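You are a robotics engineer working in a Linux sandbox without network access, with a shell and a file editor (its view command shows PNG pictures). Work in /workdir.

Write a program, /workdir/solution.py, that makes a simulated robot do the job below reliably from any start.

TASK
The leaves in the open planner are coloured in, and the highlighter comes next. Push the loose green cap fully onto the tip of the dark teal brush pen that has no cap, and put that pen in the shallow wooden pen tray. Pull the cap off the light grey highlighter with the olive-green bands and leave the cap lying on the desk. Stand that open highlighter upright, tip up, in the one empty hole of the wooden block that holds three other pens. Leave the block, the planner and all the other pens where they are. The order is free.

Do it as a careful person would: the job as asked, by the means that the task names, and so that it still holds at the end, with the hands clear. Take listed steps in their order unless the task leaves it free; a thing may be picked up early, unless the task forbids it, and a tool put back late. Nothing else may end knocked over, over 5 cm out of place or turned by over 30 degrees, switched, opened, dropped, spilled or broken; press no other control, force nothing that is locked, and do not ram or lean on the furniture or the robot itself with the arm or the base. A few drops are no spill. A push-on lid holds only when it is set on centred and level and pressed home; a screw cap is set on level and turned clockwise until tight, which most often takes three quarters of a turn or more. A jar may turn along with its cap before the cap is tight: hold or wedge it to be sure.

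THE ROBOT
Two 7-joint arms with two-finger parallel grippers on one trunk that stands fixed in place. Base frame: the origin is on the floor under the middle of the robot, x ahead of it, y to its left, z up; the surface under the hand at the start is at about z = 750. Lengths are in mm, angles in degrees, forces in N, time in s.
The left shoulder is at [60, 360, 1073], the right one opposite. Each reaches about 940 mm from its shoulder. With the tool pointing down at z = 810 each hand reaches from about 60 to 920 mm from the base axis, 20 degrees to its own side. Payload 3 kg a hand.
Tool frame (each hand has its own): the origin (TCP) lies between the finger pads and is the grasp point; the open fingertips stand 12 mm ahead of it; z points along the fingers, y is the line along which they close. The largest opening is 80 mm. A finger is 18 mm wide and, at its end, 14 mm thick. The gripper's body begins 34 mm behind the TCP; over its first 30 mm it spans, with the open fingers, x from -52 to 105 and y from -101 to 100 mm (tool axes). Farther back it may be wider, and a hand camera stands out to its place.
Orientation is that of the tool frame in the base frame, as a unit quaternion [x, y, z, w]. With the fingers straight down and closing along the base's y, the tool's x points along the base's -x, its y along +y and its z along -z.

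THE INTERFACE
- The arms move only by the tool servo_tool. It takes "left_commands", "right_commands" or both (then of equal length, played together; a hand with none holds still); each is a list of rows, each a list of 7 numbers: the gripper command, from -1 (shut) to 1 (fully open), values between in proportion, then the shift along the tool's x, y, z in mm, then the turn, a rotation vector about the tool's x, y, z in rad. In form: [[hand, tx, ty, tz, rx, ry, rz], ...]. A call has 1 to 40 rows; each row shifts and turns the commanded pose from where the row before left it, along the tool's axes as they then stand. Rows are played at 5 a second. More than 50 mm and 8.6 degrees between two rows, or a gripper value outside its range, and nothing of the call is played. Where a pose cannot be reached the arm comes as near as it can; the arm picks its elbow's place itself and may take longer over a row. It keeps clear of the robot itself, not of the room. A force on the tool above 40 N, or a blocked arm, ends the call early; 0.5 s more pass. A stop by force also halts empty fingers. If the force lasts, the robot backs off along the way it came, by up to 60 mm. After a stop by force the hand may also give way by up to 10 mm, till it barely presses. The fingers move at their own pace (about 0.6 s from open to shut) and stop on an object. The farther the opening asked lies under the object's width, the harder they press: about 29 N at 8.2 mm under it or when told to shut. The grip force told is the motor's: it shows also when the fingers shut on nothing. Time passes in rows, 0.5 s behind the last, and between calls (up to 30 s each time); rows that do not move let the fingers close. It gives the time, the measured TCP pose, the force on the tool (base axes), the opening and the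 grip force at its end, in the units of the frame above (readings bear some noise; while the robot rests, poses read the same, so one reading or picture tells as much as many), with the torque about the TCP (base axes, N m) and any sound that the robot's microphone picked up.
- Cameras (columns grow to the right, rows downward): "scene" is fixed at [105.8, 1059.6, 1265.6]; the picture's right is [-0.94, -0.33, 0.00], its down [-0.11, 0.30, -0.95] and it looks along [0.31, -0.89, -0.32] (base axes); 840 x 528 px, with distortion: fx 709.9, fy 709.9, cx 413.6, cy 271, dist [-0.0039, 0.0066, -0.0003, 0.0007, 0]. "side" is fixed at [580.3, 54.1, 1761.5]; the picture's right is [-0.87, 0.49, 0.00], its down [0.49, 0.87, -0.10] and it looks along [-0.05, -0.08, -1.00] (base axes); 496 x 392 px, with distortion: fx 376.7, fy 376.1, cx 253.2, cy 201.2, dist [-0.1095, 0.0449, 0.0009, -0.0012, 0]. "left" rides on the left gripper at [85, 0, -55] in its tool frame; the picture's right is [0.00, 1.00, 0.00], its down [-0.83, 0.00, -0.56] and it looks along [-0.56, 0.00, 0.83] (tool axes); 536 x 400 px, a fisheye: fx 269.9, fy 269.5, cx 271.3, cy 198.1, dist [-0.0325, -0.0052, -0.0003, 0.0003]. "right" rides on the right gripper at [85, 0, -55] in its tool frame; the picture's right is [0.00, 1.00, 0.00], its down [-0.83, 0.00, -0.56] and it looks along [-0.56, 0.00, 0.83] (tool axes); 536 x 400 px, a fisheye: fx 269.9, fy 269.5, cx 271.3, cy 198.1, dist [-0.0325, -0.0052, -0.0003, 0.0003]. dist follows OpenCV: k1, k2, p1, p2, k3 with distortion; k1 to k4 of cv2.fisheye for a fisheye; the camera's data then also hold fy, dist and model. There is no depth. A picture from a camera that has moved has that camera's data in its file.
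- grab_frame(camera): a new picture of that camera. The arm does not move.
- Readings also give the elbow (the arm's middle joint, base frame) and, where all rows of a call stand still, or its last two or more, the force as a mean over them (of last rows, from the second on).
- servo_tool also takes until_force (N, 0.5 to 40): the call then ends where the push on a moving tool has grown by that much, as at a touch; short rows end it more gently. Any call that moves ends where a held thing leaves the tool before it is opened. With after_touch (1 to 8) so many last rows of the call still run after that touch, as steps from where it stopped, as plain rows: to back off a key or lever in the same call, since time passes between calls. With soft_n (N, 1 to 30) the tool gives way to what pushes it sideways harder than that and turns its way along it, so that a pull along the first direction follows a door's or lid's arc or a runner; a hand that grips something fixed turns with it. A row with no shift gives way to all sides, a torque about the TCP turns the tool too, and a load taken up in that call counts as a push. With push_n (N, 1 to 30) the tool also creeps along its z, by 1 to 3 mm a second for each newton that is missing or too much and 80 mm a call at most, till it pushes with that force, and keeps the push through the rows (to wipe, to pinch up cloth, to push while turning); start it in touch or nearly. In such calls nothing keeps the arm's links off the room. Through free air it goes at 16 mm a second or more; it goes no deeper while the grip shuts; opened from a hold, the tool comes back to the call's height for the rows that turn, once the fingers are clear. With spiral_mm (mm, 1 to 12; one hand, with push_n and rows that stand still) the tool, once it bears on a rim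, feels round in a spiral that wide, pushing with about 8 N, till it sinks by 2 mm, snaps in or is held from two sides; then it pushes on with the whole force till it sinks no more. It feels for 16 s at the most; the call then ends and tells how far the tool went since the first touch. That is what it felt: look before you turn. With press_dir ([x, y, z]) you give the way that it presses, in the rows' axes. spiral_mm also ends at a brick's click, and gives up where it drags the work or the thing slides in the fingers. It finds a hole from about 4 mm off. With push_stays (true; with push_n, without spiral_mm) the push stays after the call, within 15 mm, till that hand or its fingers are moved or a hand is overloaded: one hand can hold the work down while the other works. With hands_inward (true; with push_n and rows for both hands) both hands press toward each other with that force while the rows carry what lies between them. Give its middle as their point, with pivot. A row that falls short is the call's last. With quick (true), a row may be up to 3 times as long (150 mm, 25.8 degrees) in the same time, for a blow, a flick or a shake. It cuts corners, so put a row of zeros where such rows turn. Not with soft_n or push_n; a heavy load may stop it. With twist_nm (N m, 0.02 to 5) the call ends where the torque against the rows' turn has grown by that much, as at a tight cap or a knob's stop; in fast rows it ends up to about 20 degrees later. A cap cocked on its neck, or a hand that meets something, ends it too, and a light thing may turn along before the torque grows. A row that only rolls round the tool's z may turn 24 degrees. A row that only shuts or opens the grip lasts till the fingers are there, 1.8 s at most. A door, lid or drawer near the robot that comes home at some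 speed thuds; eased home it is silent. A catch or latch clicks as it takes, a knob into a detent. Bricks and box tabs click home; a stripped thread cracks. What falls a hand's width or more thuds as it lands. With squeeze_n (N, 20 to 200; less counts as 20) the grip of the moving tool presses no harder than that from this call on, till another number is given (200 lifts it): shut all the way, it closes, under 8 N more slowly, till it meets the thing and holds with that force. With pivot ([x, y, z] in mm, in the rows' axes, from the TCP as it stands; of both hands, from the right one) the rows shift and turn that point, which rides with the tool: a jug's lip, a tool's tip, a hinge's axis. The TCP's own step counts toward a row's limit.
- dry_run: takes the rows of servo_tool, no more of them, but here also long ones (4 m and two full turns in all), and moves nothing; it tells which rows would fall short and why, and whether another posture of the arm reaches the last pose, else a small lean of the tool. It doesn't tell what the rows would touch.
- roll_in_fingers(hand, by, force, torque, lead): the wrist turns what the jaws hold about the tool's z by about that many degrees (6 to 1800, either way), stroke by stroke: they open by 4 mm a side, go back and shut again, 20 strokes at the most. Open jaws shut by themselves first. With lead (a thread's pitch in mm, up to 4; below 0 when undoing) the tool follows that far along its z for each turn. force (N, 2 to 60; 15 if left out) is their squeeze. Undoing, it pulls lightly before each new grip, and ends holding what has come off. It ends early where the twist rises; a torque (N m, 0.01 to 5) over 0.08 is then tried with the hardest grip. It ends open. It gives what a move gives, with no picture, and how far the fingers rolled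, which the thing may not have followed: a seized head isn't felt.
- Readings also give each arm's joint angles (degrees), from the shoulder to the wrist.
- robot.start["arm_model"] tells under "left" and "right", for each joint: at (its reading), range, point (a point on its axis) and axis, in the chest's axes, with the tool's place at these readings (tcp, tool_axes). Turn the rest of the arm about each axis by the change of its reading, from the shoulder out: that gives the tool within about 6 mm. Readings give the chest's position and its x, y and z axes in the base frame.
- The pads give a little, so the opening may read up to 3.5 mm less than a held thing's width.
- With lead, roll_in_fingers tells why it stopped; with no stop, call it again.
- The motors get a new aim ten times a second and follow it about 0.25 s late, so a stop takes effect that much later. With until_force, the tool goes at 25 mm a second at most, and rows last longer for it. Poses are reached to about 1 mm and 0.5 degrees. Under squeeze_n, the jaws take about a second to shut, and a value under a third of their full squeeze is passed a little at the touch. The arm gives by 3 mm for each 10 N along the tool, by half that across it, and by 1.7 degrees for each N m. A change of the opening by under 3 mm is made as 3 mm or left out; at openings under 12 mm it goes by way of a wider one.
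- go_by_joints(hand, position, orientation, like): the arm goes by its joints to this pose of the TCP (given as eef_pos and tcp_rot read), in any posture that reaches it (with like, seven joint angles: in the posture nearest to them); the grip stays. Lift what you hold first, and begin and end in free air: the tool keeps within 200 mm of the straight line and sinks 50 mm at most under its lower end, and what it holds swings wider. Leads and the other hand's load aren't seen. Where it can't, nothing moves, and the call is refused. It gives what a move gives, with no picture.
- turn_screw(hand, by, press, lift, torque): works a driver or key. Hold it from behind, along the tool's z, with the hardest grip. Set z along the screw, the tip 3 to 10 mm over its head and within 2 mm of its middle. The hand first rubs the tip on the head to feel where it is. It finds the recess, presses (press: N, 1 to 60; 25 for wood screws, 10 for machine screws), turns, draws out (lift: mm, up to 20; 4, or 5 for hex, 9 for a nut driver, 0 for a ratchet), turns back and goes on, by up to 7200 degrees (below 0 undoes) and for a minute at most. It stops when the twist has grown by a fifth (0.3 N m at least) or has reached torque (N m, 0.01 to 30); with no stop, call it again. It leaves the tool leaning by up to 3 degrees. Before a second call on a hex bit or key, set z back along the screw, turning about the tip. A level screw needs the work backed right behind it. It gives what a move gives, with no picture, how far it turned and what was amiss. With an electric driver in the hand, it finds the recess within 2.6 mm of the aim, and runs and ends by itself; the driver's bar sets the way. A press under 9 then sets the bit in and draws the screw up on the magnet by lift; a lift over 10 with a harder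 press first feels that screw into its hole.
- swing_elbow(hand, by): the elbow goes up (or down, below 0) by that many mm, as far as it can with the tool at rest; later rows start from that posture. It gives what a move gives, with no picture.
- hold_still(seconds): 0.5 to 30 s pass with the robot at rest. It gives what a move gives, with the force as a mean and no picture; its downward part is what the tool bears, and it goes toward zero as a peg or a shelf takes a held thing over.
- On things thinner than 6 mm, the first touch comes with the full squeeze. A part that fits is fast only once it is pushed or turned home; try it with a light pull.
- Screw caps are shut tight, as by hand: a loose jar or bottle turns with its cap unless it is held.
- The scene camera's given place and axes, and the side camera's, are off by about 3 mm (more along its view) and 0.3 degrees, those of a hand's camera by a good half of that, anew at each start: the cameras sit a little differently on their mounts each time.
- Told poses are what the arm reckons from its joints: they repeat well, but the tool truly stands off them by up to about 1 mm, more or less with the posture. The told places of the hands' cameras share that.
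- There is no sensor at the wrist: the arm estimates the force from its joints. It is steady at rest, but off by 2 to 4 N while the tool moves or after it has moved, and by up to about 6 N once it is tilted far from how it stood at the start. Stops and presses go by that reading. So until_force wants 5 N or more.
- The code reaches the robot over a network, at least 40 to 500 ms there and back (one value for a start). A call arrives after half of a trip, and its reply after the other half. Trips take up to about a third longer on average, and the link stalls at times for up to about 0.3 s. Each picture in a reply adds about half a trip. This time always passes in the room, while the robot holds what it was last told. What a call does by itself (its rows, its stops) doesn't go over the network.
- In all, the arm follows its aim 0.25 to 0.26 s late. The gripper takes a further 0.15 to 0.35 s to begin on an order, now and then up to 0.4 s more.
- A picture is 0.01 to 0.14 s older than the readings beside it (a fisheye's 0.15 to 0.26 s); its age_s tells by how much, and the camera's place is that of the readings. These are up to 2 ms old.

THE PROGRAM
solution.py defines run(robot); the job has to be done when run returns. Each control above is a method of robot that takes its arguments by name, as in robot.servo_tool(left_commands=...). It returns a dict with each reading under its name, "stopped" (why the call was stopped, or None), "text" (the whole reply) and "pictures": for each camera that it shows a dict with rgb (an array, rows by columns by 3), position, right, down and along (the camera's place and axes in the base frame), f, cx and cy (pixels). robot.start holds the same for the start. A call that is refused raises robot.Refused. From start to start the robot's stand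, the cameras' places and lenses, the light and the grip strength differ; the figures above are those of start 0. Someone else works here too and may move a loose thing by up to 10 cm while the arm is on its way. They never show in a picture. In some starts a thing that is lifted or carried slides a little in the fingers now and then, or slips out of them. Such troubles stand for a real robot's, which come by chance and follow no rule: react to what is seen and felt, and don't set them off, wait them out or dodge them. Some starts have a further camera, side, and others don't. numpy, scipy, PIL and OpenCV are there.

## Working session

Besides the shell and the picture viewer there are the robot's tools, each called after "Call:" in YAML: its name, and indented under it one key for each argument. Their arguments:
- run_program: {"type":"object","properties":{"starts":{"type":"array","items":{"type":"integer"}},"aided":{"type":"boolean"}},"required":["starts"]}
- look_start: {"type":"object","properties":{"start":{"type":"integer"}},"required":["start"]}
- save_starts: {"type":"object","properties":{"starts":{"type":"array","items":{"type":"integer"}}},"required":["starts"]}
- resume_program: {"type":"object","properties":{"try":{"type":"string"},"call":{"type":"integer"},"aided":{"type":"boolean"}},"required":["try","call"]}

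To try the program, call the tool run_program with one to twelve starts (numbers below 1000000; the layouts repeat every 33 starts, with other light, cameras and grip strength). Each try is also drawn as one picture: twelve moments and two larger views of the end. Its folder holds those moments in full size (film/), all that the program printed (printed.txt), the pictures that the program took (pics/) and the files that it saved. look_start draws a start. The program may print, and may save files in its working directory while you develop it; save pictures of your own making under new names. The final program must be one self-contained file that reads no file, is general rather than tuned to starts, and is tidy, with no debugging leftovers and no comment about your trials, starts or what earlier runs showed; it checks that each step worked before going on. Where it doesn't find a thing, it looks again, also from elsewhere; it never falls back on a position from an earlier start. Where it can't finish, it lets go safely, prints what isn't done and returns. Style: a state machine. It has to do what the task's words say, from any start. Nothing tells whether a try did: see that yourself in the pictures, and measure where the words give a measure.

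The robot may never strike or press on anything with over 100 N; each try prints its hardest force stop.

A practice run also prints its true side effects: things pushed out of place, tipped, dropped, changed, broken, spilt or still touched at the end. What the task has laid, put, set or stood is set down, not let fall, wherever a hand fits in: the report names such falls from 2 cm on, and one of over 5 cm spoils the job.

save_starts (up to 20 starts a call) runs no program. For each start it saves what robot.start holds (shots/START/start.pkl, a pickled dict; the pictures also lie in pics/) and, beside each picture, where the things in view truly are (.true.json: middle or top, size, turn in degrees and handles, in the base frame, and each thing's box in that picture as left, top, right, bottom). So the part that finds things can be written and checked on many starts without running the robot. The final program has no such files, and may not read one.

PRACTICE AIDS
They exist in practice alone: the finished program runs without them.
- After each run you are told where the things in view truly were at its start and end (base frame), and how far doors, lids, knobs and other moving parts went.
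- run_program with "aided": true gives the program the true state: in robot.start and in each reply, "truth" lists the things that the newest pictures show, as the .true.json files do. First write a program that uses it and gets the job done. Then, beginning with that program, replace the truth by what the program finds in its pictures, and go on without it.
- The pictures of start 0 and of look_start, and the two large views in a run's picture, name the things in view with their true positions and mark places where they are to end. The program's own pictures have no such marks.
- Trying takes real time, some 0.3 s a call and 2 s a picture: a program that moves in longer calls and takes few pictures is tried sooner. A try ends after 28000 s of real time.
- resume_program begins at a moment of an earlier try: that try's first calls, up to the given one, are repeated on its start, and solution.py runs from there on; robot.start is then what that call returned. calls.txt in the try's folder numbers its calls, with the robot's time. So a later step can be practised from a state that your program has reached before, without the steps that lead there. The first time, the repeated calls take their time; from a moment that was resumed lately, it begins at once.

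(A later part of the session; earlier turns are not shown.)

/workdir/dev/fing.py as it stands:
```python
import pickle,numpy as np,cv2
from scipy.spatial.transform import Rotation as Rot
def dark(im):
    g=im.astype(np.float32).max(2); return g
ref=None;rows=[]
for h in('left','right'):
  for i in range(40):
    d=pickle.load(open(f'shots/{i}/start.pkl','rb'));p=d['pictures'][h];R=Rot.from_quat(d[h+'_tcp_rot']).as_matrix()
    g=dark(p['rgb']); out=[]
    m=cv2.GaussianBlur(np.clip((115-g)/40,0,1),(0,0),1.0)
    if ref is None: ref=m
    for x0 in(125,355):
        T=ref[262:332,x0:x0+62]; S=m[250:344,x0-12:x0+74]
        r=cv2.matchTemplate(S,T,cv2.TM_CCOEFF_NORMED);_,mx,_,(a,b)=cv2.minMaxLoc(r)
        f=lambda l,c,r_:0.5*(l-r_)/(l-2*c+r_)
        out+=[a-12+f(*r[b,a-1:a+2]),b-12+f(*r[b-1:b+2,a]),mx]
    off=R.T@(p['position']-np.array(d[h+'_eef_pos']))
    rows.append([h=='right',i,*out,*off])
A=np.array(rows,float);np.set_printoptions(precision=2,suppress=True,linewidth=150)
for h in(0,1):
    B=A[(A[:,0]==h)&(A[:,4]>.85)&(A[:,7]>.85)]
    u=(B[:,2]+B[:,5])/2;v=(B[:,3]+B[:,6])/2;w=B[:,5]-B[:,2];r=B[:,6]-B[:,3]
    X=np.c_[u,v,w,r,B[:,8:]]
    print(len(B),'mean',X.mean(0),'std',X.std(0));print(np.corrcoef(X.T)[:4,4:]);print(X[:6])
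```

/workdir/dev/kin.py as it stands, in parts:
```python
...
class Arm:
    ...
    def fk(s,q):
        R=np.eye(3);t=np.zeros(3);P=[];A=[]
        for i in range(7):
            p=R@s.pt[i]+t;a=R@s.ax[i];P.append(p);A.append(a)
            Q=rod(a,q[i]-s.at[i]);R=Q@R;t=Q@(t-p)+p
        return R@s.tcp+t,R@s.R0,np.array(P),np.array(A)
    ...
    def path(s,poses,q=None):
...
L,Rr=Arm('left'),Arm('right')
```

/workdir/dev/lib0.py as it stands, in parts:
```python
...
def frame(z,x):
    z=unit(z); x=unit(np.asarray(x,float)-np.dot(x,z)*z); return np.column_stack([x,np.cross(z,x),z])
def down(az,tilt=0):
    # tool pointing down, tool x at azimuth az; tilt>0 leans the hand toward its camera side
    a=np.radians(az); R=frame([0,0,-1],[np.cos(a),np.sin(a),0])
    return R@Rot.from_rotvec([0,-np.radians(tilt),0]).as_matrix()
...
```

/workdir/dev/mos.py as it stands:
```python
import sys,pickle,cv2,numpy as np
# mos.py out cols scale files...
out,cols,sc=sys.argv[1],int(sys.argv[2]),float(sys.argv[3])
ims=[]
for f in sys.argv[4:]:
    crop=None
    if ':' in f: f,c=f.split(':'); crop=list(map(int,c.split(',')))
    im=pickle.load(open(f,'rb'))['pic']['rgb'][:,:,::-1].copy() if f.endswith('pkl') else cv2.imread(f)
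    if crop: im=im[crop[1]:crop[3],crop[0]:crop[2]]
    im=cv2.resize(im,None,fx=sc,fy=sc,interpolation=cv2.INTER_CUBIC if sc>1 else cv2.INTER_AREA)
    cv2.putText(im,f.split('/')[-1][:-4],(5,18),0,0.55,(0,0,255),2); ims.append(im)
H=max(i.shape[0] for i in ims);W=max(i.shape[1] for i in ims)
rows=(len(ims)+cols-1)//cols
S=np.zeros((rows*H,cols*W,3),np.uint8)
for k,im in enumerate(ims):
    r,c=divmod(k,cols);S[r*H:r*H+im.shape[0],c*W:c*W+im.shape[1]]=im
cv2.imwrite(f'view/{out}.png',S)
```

```bash
cd /workdir; sed -i 's/        f=lambda l,c,r_/        a=int(np.clip(a,1,r.shape[1]-2));b=int(np.clip(b,1,r.shape[0]-2))\n        f=lambda l,c,r_/' dev/fing.py; python3 dev/fing.py
```

```text
40 mean [  3.89  -3.13  -3.39   1.    84.95  -0.13 -55.77] std [2.39 2.73 4.4  0.84 0.58 0.58 0.17]
[[ 0.2   0.05  0.12]
 [ 0.14  0.    0.05]
 [-0.18 -0.22 -0.08]
 [ 0.    0.04  0.11]]
[[  0.     0.    -0.     0.01  84.7   -0.9  -56.  ]
 [  7.62   1.01   0.83   0.75  85.1    0.7  -55.7 ]
 [  4.51  -3.47  -9.07   0.45  84.5   -0.1  -55.8 ]
 [  3.37  -5.32  -3.21   0.9   84.8   -0.71 -55.8 ]
 [  0.67  -1.76   1.06   1.81  85.4   -0.7  -55.8 ]
 [  4.41  -4.    -5.27   1.71  86.1   -0.2  -56.  ]]
40 mean [  3.84  -2.59  -2.47   1.71  85.06   0.26 -54.38] std [2.61 2.93 3.94 0.83 0.85 0.76 0.23]
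[[-0.12  0.09  0.06]
 [ 0.27  0.15 -0.33]
 [ 0.15 -0.02 -0.11]
 [-0.05 -0.07 -0.11]]
[[  3.67   1.67   1.47   1.22  84.9    1.43 -54.3 ]
 [  7.22  -4.04  -5.99   1.4   85.5   -0.64 -54.5 ]
 [  3.74  -8.63  -8.92   1.64  85.8    0.86 -54.3 ]
 [  4.91  -4.93  -2.41   1.36  84.8    1.   -54.5 ]
 [  0.62  -9.52  -8.01   3.21  84.8    0.1  -53.9 ]
 [  6.91  -5.27  -6.03   1.35  83.7   -0.2  -54.2 ]]
```

```bash
cd /workdir; python3 - <<'E'
import pickle,glob,numpy as np
from scipy.spatial.transform import Rotation as Rot
np.set_printoptions(precision=2,suppress=True,linewidth=150)
N=np.column_stack([[0,1,0],[-.8267,0,-.5627],[-.5627,0,.8267]])
for f in sorted(glob.glob('runs/003*/*.pkl')+glob.glob('runs/004*/*.pkl')+glob.glob('runs/008_start6/h*.pkl')):
    d=pickle.load(open(f,'rb'));p=d['pic']
    if p['model']!='fisheye':continue
    s=d['state'];h=min(('left','right'),key=lambda h:abs(np.linalg.norm(p['position']-np.array(s[h+'_eef_pos']))-101.2))
    R=Rot.from_quat(s[h+'_tcp_rot']).as_matrix();C=R.T@np.column_stack([p['right'],p['down'],p['along']])
    o=R.T@(p['position']-np.array(s[h+'_eef_pos']))
    print(f[5:],h,o,R@(o-[85,0,-55]),np.degrees(Rot.from_matrix(N.T@C).as_rotvec()))
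E
python3 dev/mos.py m 2 3 runs/003_start0/block.pkl:90,250,290,370 runs/003_start0/hl.pkl:90,250,290,370 runs/004_start0/preL.pkl:170,250,370,370 runs/004_start0/cap_held.pkl:170,250,370,370
```

```text
003_start0/block.pkl left [ 84.11  -0.97 -55.73] [ 0.89 -0.97  0.73] [-0.18  0.11 -0.02]
003_start0/cap.pkl left [ 84.74   0.55 -55.69] [ 0.35 -0.5   0.69] [ 0.06  0.15 -0.16]
003_start0/cap2.pkl left [ 84.48  -0.03 -56.07] [ 0.43 -0.28  1.07] [-0.03  0.01  0.22]
003_start0/cap3.pkl left [ 85.23  -0.55 -55.65] [ 0.27 -0.53  0.65] [-0.14 -0.1   0.1 ]
003_start0/hl.pkl left [ 84.6   -0.77 -56.  ] [ 0.4  -0.77  1.  ] [-0.1   0.12 -0.03]
003_start0/pen_hi.pkl right [ 84.1    0.14 -54.1 ] [-0.14  0.9  -0.9 ] [-0.07 -0.26  0.09]
003_start0/pen_lo.pkl right [ 84.   -0.2 -54.6] [ 0.2  1.  -0.4] [-0.07 -0.1  -0.04]
003_start0/pen_lo2.pkl right [ 84.03  -0.07 -53.02] [ 0.08  0.98 -1.98] [-0.01 -0.09  0.01]
003_start0/tray.pkl right [ 84.61   0.83 -54.43] [ 0.39  0.83 -0.57] [-0.11  0.04  0.01]
004_start0/capL.pkl left [ 85.9   -0.78 -54.37] [ 0.78 -0.84  0.7 ] [-0.02 -0.15  0.05]
004_start0/capR.pkl right [ 83.92   0.31 -53.96] [ 0.33  1.28 -0.77] [ 0.08  0.05 -0.04]
004_start0/cap_held.pkl left [ 85.59  -1.01 -55.7 ] [ 0.59 -1.01  0.71] [-0.16 -0.04 -0.03]
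004_start0/pen_held.pkl right [ 83.66  -0.66 -53.99] [ 0.3   1.58 -0.81] [-0.06 -0.07  0.02]
004_start0/preL.pkl left [ 86.19  -0.58 -54.45] [ 0.58 -0.84  1.  ] [-0.02 -0.14  0.05]
004_start0/preR.pkl right [ 84.52   0.11 -53.9 ] [ 0.1   1.19 -0.17] [ 0.05  0.01 -0.13]
008_start6/h1.pkl left [ 85.81  -0.89 -54.13] [ 0.89 -0.87  0.81] [ 0.04 -0.03 -0.03]
008_start6/h2.pkl left [ 85.79  -0.86 -54.14] [ 0.86 -0.86  0.78] [-0.03 -0.    0.04]
008_start6/h3.pkl left [ 85.93  -0.99 -54.09] [ 0.99 -0.91  0.93] [-0.01  0.01  0.07]
008_start6/h4.pkl left [ 85.89  -0.69 -54.37] [ 0.69 -0.63  0.89] [0.04 0.01 0.12]
008_start6/h5.pkl left [ 86.09  -0.59 -54.37] [ 0.59 -0.63  1.09] [0.02 0.01 0.11]
008_start6/held.pkl left [ 84.63  -0.53 -56.16] [ 0.38 -0.53  1.16] [-0.03 -0.02  0.04]
008_start6/hl_far.pkl left [ 84.51  -0.29 -56.13] [ 0.49 -0.29  1.13] [-0.08 -0.06  0.06]
```

View /workdir/view/m.png

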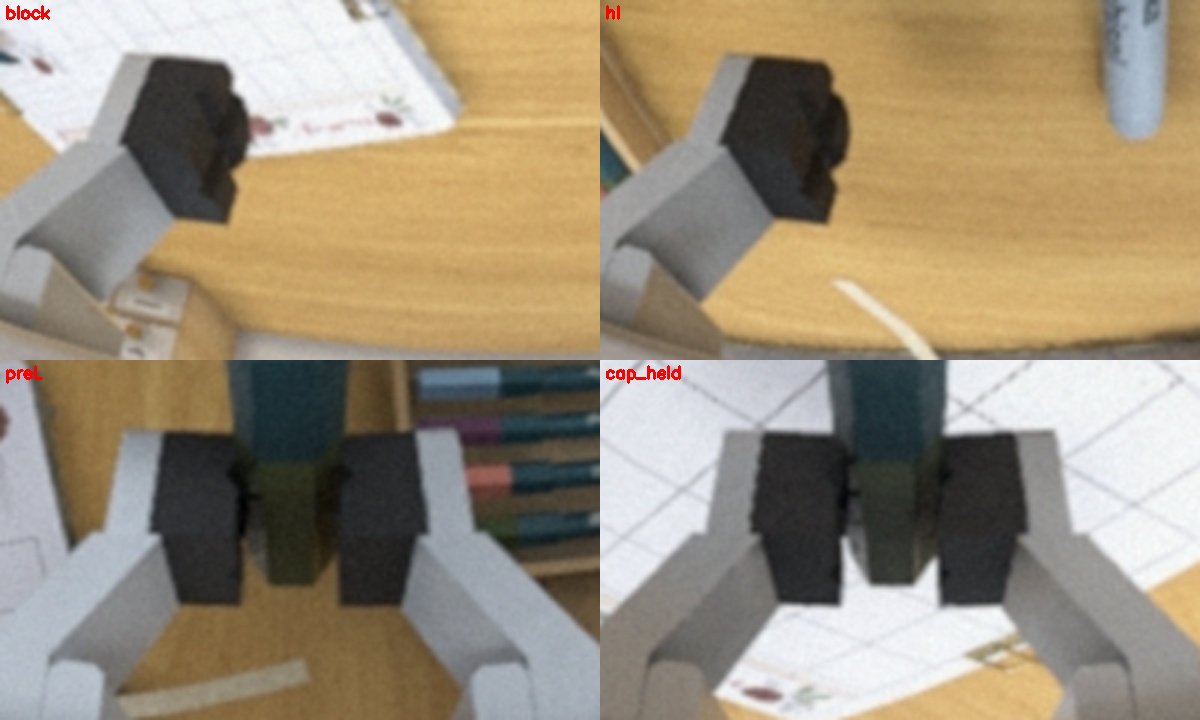

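```bash
cd /workdir; ls; ls dev runs; cat dev/lib0.py; cat dev/mos.py; cat dev/kin.py
```

```text
dev
pics
runs
shots
solution.py
start0
view
dev:
camcheck.py
ex1.py
ex2.py
ex3.py
ex4.py
fing.py
kin.py
lib0.py
mos.py
sheet.py
tab.py
tab2.py

runs:
003_start0
004_start0
005_start0
006_start0
007_start1
007_start2
007_start3
007_start4
007_start5
007_start6
008_start2
008_start6
009_start0
import numpy as np, cv2, json, pickle
from scipy.spatial.transform import Rotation as Rot
def unit(v):
    v=np.asarray(v,float); return v/np.linalg.norm(v)
def frame(z,x):
    z=unit(z); x=unit(np.asarray(x,float)-np.dot(x,z)*z); return np.column_stack([x,np.cross(z,x),z])
def down(az,tilt=0):
    # tool pointing down, tool x at azimuth az; tilt>0 leans the hand toward its camera side
    a=np.radians(az); R=frame([0,0,-1],[np.cos(a),np.sin(a),0])
    return R@Rot.from_rotvec([0,-np.radians(tilt),0]).as_matrix()
class Rig:
    def __init__(s,robot):
        s.r=robot; s.last=robot.start; s.grip={h:robot.start[h+'_opening']/40-1 if robot.start[h+'_finger_force']<5 else -1 for h in('left','right')}; s.truth={}; s.note(robot.start); s.n=0
    def note(s,rep):
        if 'left_eef_pos' in rep: s.last=rep
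        tr=rep.get('truth') or []
        if isinstance(tr,dict): tr=tr['things']
        for t in tr: s.truth[t['name']]=t
        return rep
    def pose(s,h):
        return np.array(s.last[h+'_eef_pos'],float),Rot.from_quat(s.last[h+'_tcp_rot']).as_matrix()
    def rows(s,h,p,R,n):
        p0,R0=s.pose(h); rv=Rot.from_matrix(R0.T@R).as_rotvec(); out=[]; Rk=R0
        for k in range(n):
            out.append([s.grip[h],*(Rk.T@(p-p0)/n),*(rv/n)]); Rk=Rk@Rot.from_rotvec(rv/n).as_matrix()
        return [[float(x) for x in r] for r in out]
    def move(s,step=35,deg=7,still=0,**kw):
        T={h:kw.pop(h) for h in('left','right') if h in kw}
        n=1
        for h,(p,R) in T.items():
            p0,R0=s.pose(h); n=max(n,int(np.ceil(np.linalg.norm(p-p0)/step)),int(np.ceil(np.degrees(Rot.from_matrix(R0.T@R).magnitude())/deg)))
        rows={h:s.rows(h,np.array(p,float),R,n)+[[s.grip[h],0,0,0,0,0,0]]*still for h,(p,R) in T.items()}
        for k in range(0,n+still,40):
            rep=s.note(s.r.servo_tool(**{h+'_commands':r[k:k+40] for h,r in rows.items()},**kw))
            if rep['stopped']: print('STOP',rep['stopped']); break
        for h,(p,R) in T.items():
            p0,R0=s.pose(h); print(' move',h,np.round(p,1),'err',np.round(p0-p,1),round(np.degrees(Rot.from_matrix(R0.T@R).magnitude()),2),'F',rep[h+'_force'],'open',rep[h+'_opening'],'q',rep[h+'_joint angles'])
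        return rep
    def jaws(s,h,mm,n=5,**kw):
        s.grip[h]=float(np.clip(mm/40-1,-1,1))
        rep=s.note(s.r.servo_tool(**{h+'_commands':[[s.grip[h],0,0,0,0,0,0]]*n},**kw))
        print(' jaws',h,mm,rep[h+'_opening'],rep[h+'_finger_force'],rep[h+'_force'],rep['stopped'])
        return rep
    def snap(s,cam,name):
        rep=s.note(s.r.grab_frame(camera=cam))
        pickle.dump(dict(pic=rep['pictures'][cam],truth=rep.get('truth'),state={k:v for k,v in s.last.items() if k not in('pictures','truth')}),open(name+'.pkl','wb'))
        return rep['pictures'][cam]
def axis_of(t):
    a=np.radians(t['yaw']+90); e=np.radians(90-t['tilt']); return np.array([np.cos(a)*np.cos(e),np.sin(a)*np.cos(e),np.sin(e)])
def pick(g,h,p,R,opening,hover=60):
    z=R[:,2]
    g.grip[h]=opening/40-1
    g.move(**{h:(p-z*hover,R)})
    g.move(**{h:(p-z*14,R)},step=15)
    g.move(**{h:(p-z*14,R)})
    rep=g.move(**{h:(p+z*2,R)},step=2,until_force=5)
    pt,_=g.pose(h); print('touch at',pt,'thing z in tool',(p-pt)@z)
    g.move(**{h:(pt-z*1.0,R)})
    g.jaws(h,0,n=6)
    p1,R1=g.pose(h)
    g.move(**{h:(p1+[0,0,30],R1)},step=10)
    return p1,R1
def show(g,*names):
    for n in names:
        t=g.truth.get(n); print('   TRUTH',n,t and (t.get('centre'),t.get('yaw'),t.get('tilt')))
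def rel(g,tag):
    pl,Rl=g.pose('left');pr,Rr=g.pose('right');r=g.last
    std=('left','right','time_s','chest','truth')
    print(tag,'rel',np.round(Rl.T@(pr-pl),1),'FL',np.round(Rl.T@r['left_force'],1),'FR',np.round(Rl.T@r['right_force'],1),r['left_opening'],r['right_opening'],[l[:110] for l in r['text'].split('\n') if not l.startswith(std)])
import sys,pickle,cv2,numpy as np
# mos.py out cols scale files...
out,cols,sc=sys.argv[1],int(sys.argv[2]),float(sys.argv[3])
ims=[]
for f in sys.argv[4:]:
    crop=None
    if ':' in f: f,c=f.split(':'); crop=list(map(int,c.split(',')))
    im=pickle.load(open(f,'rb'))['pic']['rgb'][:,:,::-1].copy() if f.endswith('pkl') else cv2.imread(f)
    if crop: im=im[crop[1]:crop[3],crop[0]:crop[2]]
    im=cv2.resize(im,None,fx=sc,fy=sc,interpolation=cv2.INTER_CUBIC if sc>1 else cv2.INTER_AREA)
    cv2.putText(im,f.split('/')[-1][:-4],(5,18),0,0.55,(0,0,255),2); ims.append(im)
H=max(i.shape[0] for i in ims);W=max(i.shape[1] for i in ims)
rows=(len(ims)+cols-1)//cols
S=np.zeros((rows*H,cols*W,3),np.uint8)
for k,im in enumerate(ims):
    r,c=divmod(k,cols);S[r*H:r*H+im.shape[0],c*W:c*W+im.shape[1]]=im
cv2.imwrite(f'view/{out}.png',S)
import numpy as np,pickle
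from scipy.spatial.transform import Rotation as Rot
from lib0 import frame,down,unit
D=pickle.load(open('/workdir/shots/0/start.pkl','rb'))
CH=np.array([0,0,1073.])
def rod(a,t):
    K=np.array([[0,-a[2],a[1]],[a[2],0,-a[0]],[-a[1],a[0],0]]);return np.eye(3)+np.sin(t)*K+(1-np.cos(t))*K@K
class Arm:
    def __init__(s,h):
        m=D['arm_model'][h]; s.at=np.radians(m['at']); s.rng=np.radians(m['range']); s.pt=np.array(m['point'])+CH; s.ax=np.array([unit(a) for a in m['axis']]); s.tcp=np.array(m['tcp'])+CH; s.R0=np.array(m['tool_axes']).T
    def fk(s,q):
        R=np.eye(3);t=np.zeros(3);P=[];A=[]
        for i in range(7):
            p=R@s.pt[i]+t;a=R@s.ax[i];P.append(p);A.append(a)
            Q=rod(a,q[i]-s.at[i]);R=Q@R;t=Q@(t-p)+p
        return R@s.tcp+t,R@s.R0,np.array(P),np.array(A)
    def ik(s,p,R,q,it=60):
        q=q.copy();mid=s.rng.mean(1);half=np.ptp(s.rng,axis=1)/2
        for k in range(it):
            pp,RR,P,A=s.fk(q);e=np.r_[(p-pp)/300,Rot.from_matrix(R@RR.T).as_rotvec()]
            J=np.vstack([np.cross(A,pp-P).T/300,A.T]);Ji=J.T@np.linalg.inv(J@J.T+1e-3*np.eye(6))
            g=-((q-mid)/half)**7*0.3
            dq=Ji@e+(np.eye(7)-Ji@J)@g*(k<it-4);q=np.clip(q+dq*min(1,.2/max(1e-9,abs(dq).max())),s.rng[:,0],s.rng[:,1])
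        return q,np.linalg.norm(e[:3])*300,np.degrees(np.linalg.norm(e[3:]))
    def path(s,poses,q=None):
        q=s.at.copy() if q is None else q
        for p,R in poses:
            p0,R0,_,_=s.fk(q);rv=Rot.from_matrix(R0.T@R).as_rotvec()
            for f in np.linspace(0,1,13)[1:]:
                q,e,a=s.ik(p0+f*(np.array(p)-p0),R0@Rot.from_rotvec(f*rv).as_matrix(),q,10 if f<1 else 30)
        P=s.fk(q)[2]
        print('   q',np.round(np.degrees(q)),'err',round(e,1),round(a,1),'elbow',np.round(P[3]),'wrist',np.round(P[4]))
        return q
L,Rr=Arm('left'),Arm('right')
```

```bash
cd /workdir; cat dev/ex4.py; cat dev/fing.py; cat start0/pics/000_right.json; ls shots/0 shots/0/pics; python3 -c "
import json
d=json.load(open('shots/0/pics/'+sorted(__import__('os').listdir('shots/0/pics'))[-1])) if False else None
"
```

```text
def run(robot):
    g=Rig(robot)
    c=np.array(g.truth['olive highlighter']['centre']); H=np.array(g.truth["marker stand's hole"]['top'])
    g.move(left=([c[0],c[1]+50,1000],down(180)),right=([600,-300,1000],down(240)))
    g.move(left=([c[0]-18,c[1],900],down(180)))
    g.snap('left','hl_far')
    p,R=pick(g,'left',c+[-18,0,-0.5],down(180),24)
    g.snap('left','held');show(g,'olive highlighter')
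    zh=(R.T@(c+[0,0,-0.5]-p))[2]; print('zh',zh)
    g.move(left=([c[0],c[1],1000],down(180)))
    t=np.radians(15); zl=np.array([0,-np.cos(t),-np.sin(t)]); up=np.array([0,-np.sin(t),np.cos(t)])
    RL=frame(zl,up); RR=frame(-zl,up)
    g.move(left=([620,250,1000],down(120)))
    g.grip['right']=-0.25
    g.move(left=([620,200,1000],RL),right=([620,-200,1050],RR))
    J=np.array([640,10,940.])
    P=J+zl*zh+up*40
    g.move(left=(J,RL),right=(P+zl*80,RR))
    g.snap('left','preL');g.snap('right','preR')
    g.move(right=(P,RR),step=15)
    g.jaws('right',0,n=10);rel(g,'shut')
    g.snap('left','gripL')
    for k,d in enumerate([3,2,2,2,2,2,2,2,2,2]):
        g.note(robot.servo_tool(right_commands=[[-1,d,0,0,0,0,0]]+[[-1,0,0,0,0,0,0]]*2)); rel(g,'pull')
        if 'pop' in g.last['text']: break
    g.note(robot.servo_tool(right_commands=[[-1,8,0,0,0,0,0]]*4)); rel(g,'pull')
    g.snap('left','openL');g.snap('right','openR');show(g,'olive highlighter','olive highlighter cap')
    g.move(right=([620,-200,1050],RR))
    RI=frame([0,-1,0],[0,0,1])
    T=H+[0,zh,80]
    g.move(left=(T+[0,60,160],RI))
    g.move(left=(T+[30,70,100],RI));g.snap('left','h1')
    g.move(left=(T+[-30,70,100],RI));g.snap('left','h2')
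    g.move(left=(T+[0,0,66],RI),step=15);g.snap('left','h3');show(g,'olive highlighter')
    g.move(left=(T+[0,0,-3],RI),step=4,until_force=5);g.snap('left','h4');show(g,'olive highlighter');g.snap('scene','h4s')
    g.jaws('left',24,n=6)
    g.move(left=(T+[0,50,5],RI),step=15);g.snap('left','h5');show(g,'olive highlighter')
    print('GRIP',g.last['right_finger_force'],'\n'+' '*1500)
import pickle,numpy as np,cv2
from scipy.spatial.transform import Rotation as Rot
def dark(im):
    g=im.astype(np.float32).max(2); return g
ref=None;rows=[]
for h in('left','right'):
  for i in range(40):
    d=pickle.load(open(f'shots/{i}/start.pkl','rb'));p=d['pictures'][h];R=Rot.from_quat(d[h+'_tcp_rot']).as_matrix()
    g=dark(p['rgb']); out=[]
    m=cv2.GaussianBlur(np.clip((115-g)/40,0,1),(0,0),1.0)
    if ref is None: ref=m
    for x0 in(125,355):
        T=ref[262:332,x0:x0+62]; S=m[250:344,x0-12:x0+74]
        r=cv2.matchTemplate(S,T,cv2.TM_CCOEFF_NORMED);_,mx,_,(a,b)=cv2.minMaxLoc(r)
        a=int(np.clip(a,1,r.shape[1]-2));b=int(np.clip(b,1,r.shape[0]-2))
        f=lambda l,c,r_:0.5*(l-r_)/(l-2*c+r_)
        out+=[a-12+f(*r[b,a-1:a+2]),b-12+f(*r[b-1:b+2,a]),mx]
    off=R.T@(p['position']-np.array(d[h+'_eef_pos']))
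    rows.append([h=='right',i,*out,*off])
A=np.array(rows,float);np.set_printoptions(precision=2,suppress=True,linewidth=150)
for h in(0,1):
    B=A[(A[:,0]==h)&(A[:,4]>.85)&(A[:,7]>.85)]
    u=(B[:,2]+B[:,5])/2;v=(B[:,3]+B[:,6])/2;w=B[:,5]-B[:,2];r=B[:,6]-B[:,3]
    X=np.c_[u,v,w,r,B[:,8:]]
    print(len(B),'mean',X.mean(0),'std',X.std(0));print(np.corrcoef(X.T)[:4,4:]);print(X[:6])
{"position": [481.0, -145.3, 1053.4], "right": [0.0012, 1.0, 0.0017], "down": [0.8254, -0.0019, 0.5645], "along": [0.5645, 0.0007, -0.8254], "f": 269.9, "cx": 271.3, "cy": 198.1, "fy": 269.5, "dist": [-0.0325, -0.0052, -0.0003, 0.0003], "model": "fisheye", "age_s": 0.233}shots/0:
pics
start.pkl

shots/0/pics:
000_left.json
000_left.png
000_left.true.json
000_right.json
000_right.png
000_right.true.json
000_scene.json
000_scene.png
000_scene.true.json
000_side.json
000_side.png
000_side.true.json
```

View /workdir/start0/pics/000_side.png

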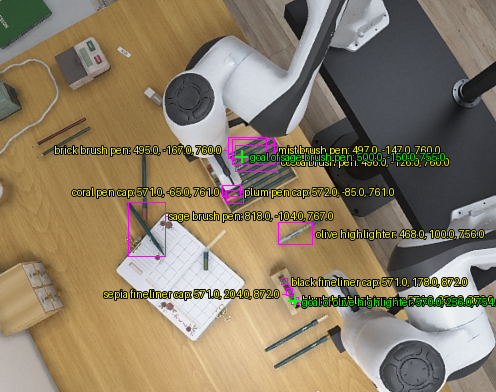

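```bash
cd /workdir; python3 dev/mos.py a 3 1 runs/003_start0/{pen_hi,pen_lo,tray,block,hl,cap}.pkl; python3 dev/mos.py b 3 1 runs/004_start0/{pen_held,cap_held,capL,capR,preL,preR}.pkl
```

```text
(no output)
```

View /workdir/view/a.png

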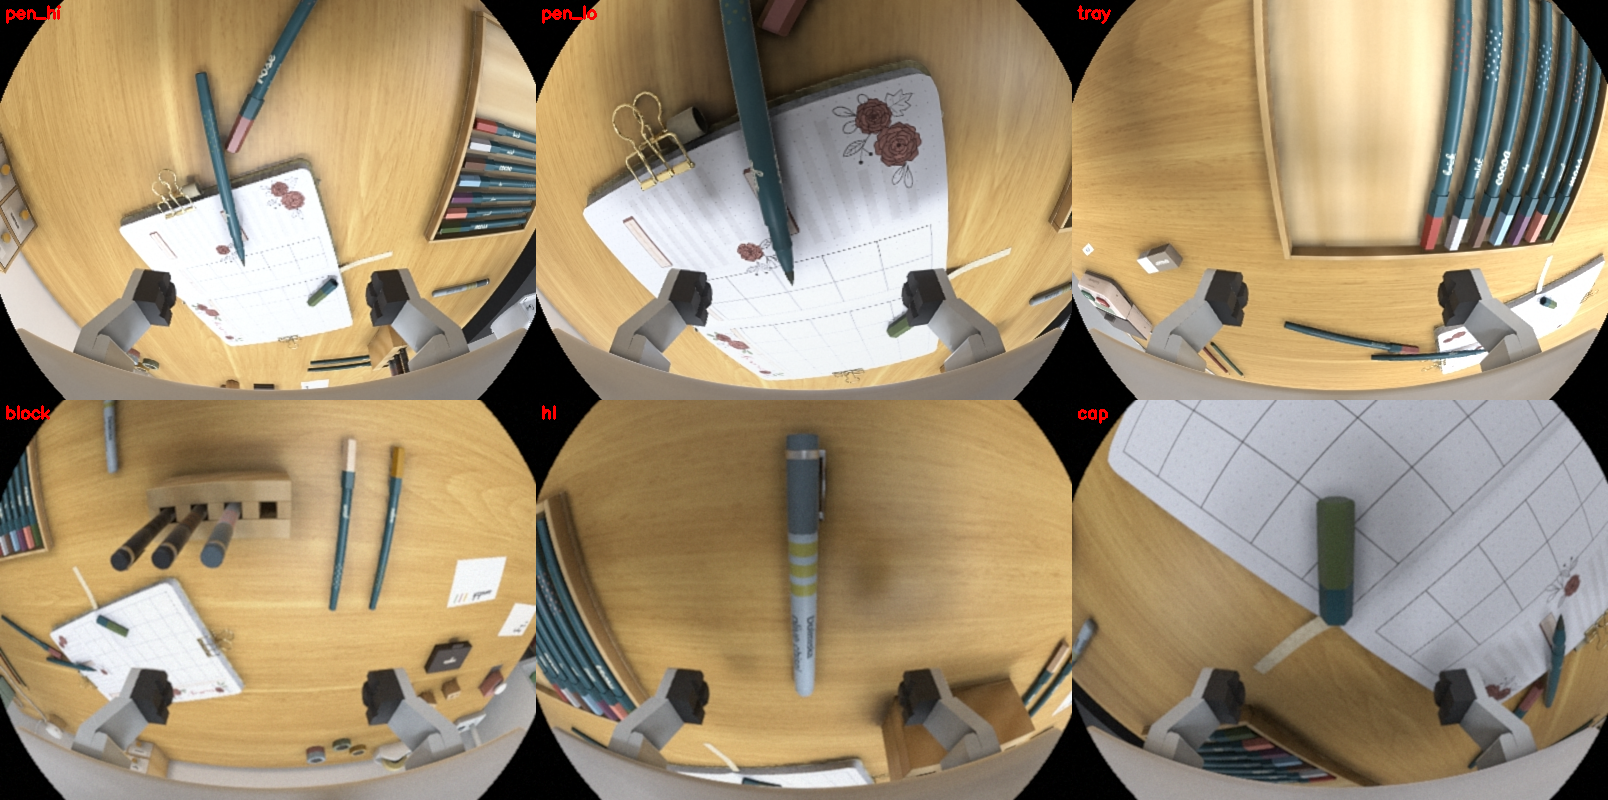

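View /workdir/view/b.png

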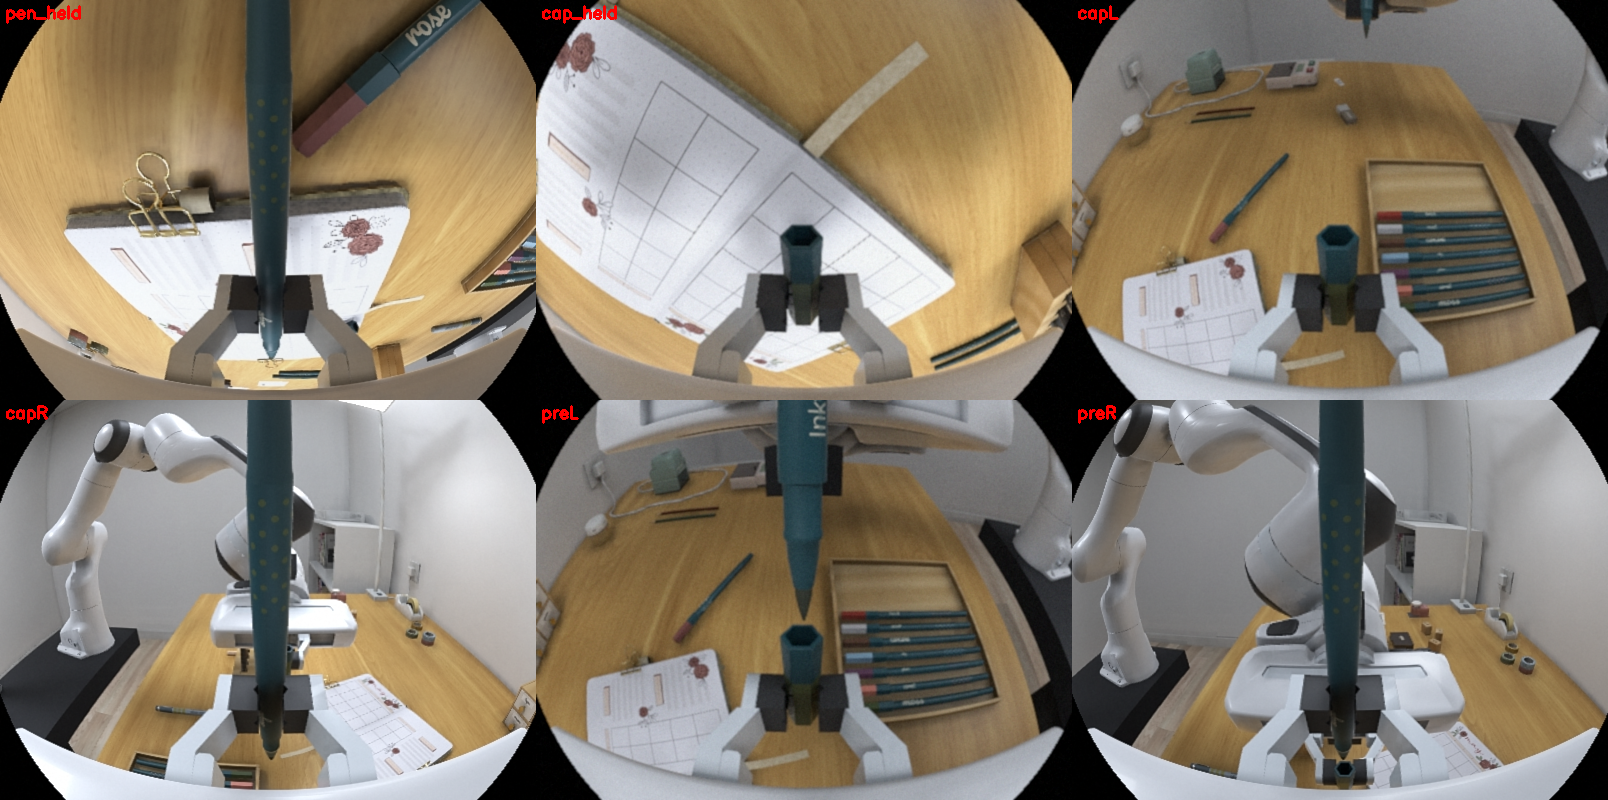

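```bash
cd /workdir/dev; cat > k1.py <<'E'
from kin import *
np.set_printoptions(suppress=True,linewidth=150)
print(np.degrees(L.rng).round().tolist(), np.degrees(Rr.rng).round().tolist())
p,R,P,A=L.fk(L.at); print(np.round((P-p)@R)); print(np.round(A@R,2))
def level(az,roll=0,pitch=0):
    a=np.radians(az);t=np.radians(pitch)
    return frame([np.cos(a)*np.cos(t),np.sin(a)*np.cos(t),-np.sin(t)],[0,0,1])@Rot.from_rotvec([0,0,np.radians(roll)]).as_matrix()
for spot in ([650,-130],[640,-230],[590,-280]):
  print(spot)
  for az in (60,75,90):
    print(' R az',az,end=''); Rr.path([([800,-104,800],down(103)),([650,-250,950],down(az)),([*spot,950],level(az,0,45)),([*spot,875],level(az))])
  for az in (285,300,315):
    print(' L up az',az,end='');L.path([([720,50,800],down(241)),([650,50,1000],down(az-90)),([650,50,1000],down(az)),([spot[0],spot[1]+80,1000],level(az,0,45)),([*spot,930],level(az))])
    print(' L dn az',az,end='');L.path([([720,50,800],down(241)),([650,50,1000],down(az-180)),([spot[0],spot[1]+80,1000],level(az,180,45)),([*spot,930],level(az,180))])
E
python3 k1.py
```

```text
[[-164.0, 164.0], [-99.0, 99.0], [-164.0, 164.0], [6.0, 174.0], [-164.0, 164.0], [-33.0, 179.0], [-209.0, 119.0]] [[-164.0, 164.0], [-99.0, 99.0], [-164.0, 164.0], [6.0, 174.0], [-164.0, 164.0], [-33.0, 179.0], [-209.0, 119.0]]
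[[ 438.   84.  -18.]
 [ 438.   84.  -18.]
 [ 527.   91. -322.]
 [ 449.   76. -345.]
 [  87.   14. -207.]
 [  87.   14. -207.]
 [   0.    0. -100.]]
[[ 0.   -0.    1.  ]
 [-0.08  1.    0.  ]
 [-0.28 -0.02  0.96]
 [-0.18  0.98 -0.03]
 [ 0.83  0.13 -0.54]
 [-0.16  0.99 -0.  ]
 [-0.    0.   -1.  ]]
[650, -130]
 R az 60   q [ 18.  35. -10. 124. 129.  81.  20.] err 0.0 0.0 elbow [ 301. -297. 1284.] wrist [ 520. -294.  958.]
 R az 75   q [ 23.  41. -20. 116. 116.  92.  27.] err 0.0 0.0 elbow [ 316. -282. 1260.] wrist [ 557. -319.  953.]
 R az 90   q [ 22.  47. -23. 105. 104. 101.  32.] err 0.0 0.0 elbow [ 335. -282. 1231.] wrist [ 604. -337.  950.]
 L up az 285   q [ 30.  42.   2.  99. 128.  62.  29.] err 0.0 0.0 elbow [ 296.  223. 1252.] wrist [ 556.   59. 1007.]
 L dn az 285   q [  -9.   58.   51.   95.  107.   37. -164.] err 0.0 0.0 elbow [ 362.  340. 1197.] wrist [ 574.   64. 1015.]
 L up az 300   q [ 21.  41.  15. 102. 146.  52.  12.] err 0.0 0.0 elbow [ 300.  243. 1261.] wrist [ 531.   40. 1016.]
 L dn az 300   q [-14.  93.  67.  98. -45. -33. -47.] err 1.8 0.5 elbow [ 383.  362. 1023.] wrist [491.  17. 870.]
 L up az 315   q [  7.  45.  35. 103. 164.  49. -14.] err 2.1 1.3 elbow [ 324.  281. 1248.] wrist [ 519.   32. 1015.]
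 L dn az 315   q [-10.  95.  72. 102. -22. -33. -69.] err 72.0 18.4 elbow [ 381.  334. 1019.] wrist [436. -35. 897.]
[640, -230]
 R az 60   q [ 18.  36. -22. 127. 122.  91.  23.] err 0.0 0.0 elbow [ 305. -315. 1284.] wrist [ 507. -392.  956.]
 R az 75   q [ 20.  43. -28. 118. 110. 102.  27.] err 0.0 0.0 elbow [ 325. -308. 1257.] wrist [ 547. -419.  953.]
 R az 90   q [ 17.  49. -29. 106.  98. 110.  30.] err 0.0 0.0 elbow [ 344. -316. 1227.] wrist [ 596. -437.  951.]
 L up az 285   q [ 27.  52.  17.  83. 127.  48.  25.] err 0.0 0.0 elbow [ 313.  203. 1207.] wrist [ 550.  -40. 1010.]
 L dn az 285   q [   2.   70.   59.   79.  104.   25. -167.] err 0.0 0.0 elbow [ 369.  280. 1141.] wrist [ 568.  -35. 1016.]
 L up az 300   q [ 18.  54.  31.  84. 148.  39.  -0.] err 0.0 0.0 elbow [ 327.  225. 1203.] wrist [ 537.  -51. 1018.]
 L dn az 300   q [  5.  93.  65.  79. -42. -33. -41.] err 3.6 0.9 elbow [ 366.  259. 1023.] wrist [487. -79. 863.]
 L up az 315   q [ 24.  51.  26.  87. 164.  44. -16.] err 15.9 11.4 elbow [ 311.  206. 1215.] wrist [ 510.  -66. 1014.]
 L dn az 315   q [ 32.  70.  23.  80.  -6. -33. -18.] err 92.6 23.6 elbow [ 318.  163. 1108.] wrist [460. -91. 844.]
[590, -280]
 R az 60   q [ 21.  35. -32. 135. 117. 100.  20.] err 0.0 0.0 elbow [ 298. -318. 1292.] wrist [ 460. -444.  957.]
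 R az 75   q [ 21.  42. -36. 125. 105. 109.  23.] err 0.0 0.0 elbow [ 320. -313. 1265.] wrist [ 503. -471.  956.]
 R az 90   q [ 17.  47. -35. 114.  93. 116.  24.] err 0.0 0.0 elbow [ 338. -324. 1240.] wrist [ 554. -487.  955.]
 L up az 285   q [ 29.  53.  22.  82. 132.  43.  18.] err 0.0 0.0 elbow [ 305.  188. 1204.] wrist [ 510.  -87. 1014.]
 L dn az 285   q [ -0.  99.  88.  88. -29. -14. -81.] err 106.7 11.4 elbow [ 372.  278. 1021.] wrist [ 465. -103.  996.]
 L up az 300   q [ 21.  56.  36.  83. 155.  38. -10.] err 0.0 0.0 elbow [ 321.  208. 1196.] wrist [ 500.  -93. 1017.]
 L dn az 300   q [ 12.  93.  67.  79. -32. -33. -50.] err 20.7 5.3 elbow [ 351.  221. 1024.] wrist [ 427. -134.  873.]
 L up az 315   q [ 98.  77. -66.  82. 164.  31.  44.] err 16.8 40.2 elbow [  92.   37. 1112.] wrist [ 403. -173.  994.]
 L dn az 315   q [ 84.  88. -60.  78.  25. -33.  46.] err 47.1 12.0 elbow [ 162.   51. 1044.] wrist [486. -85. 868.]
```

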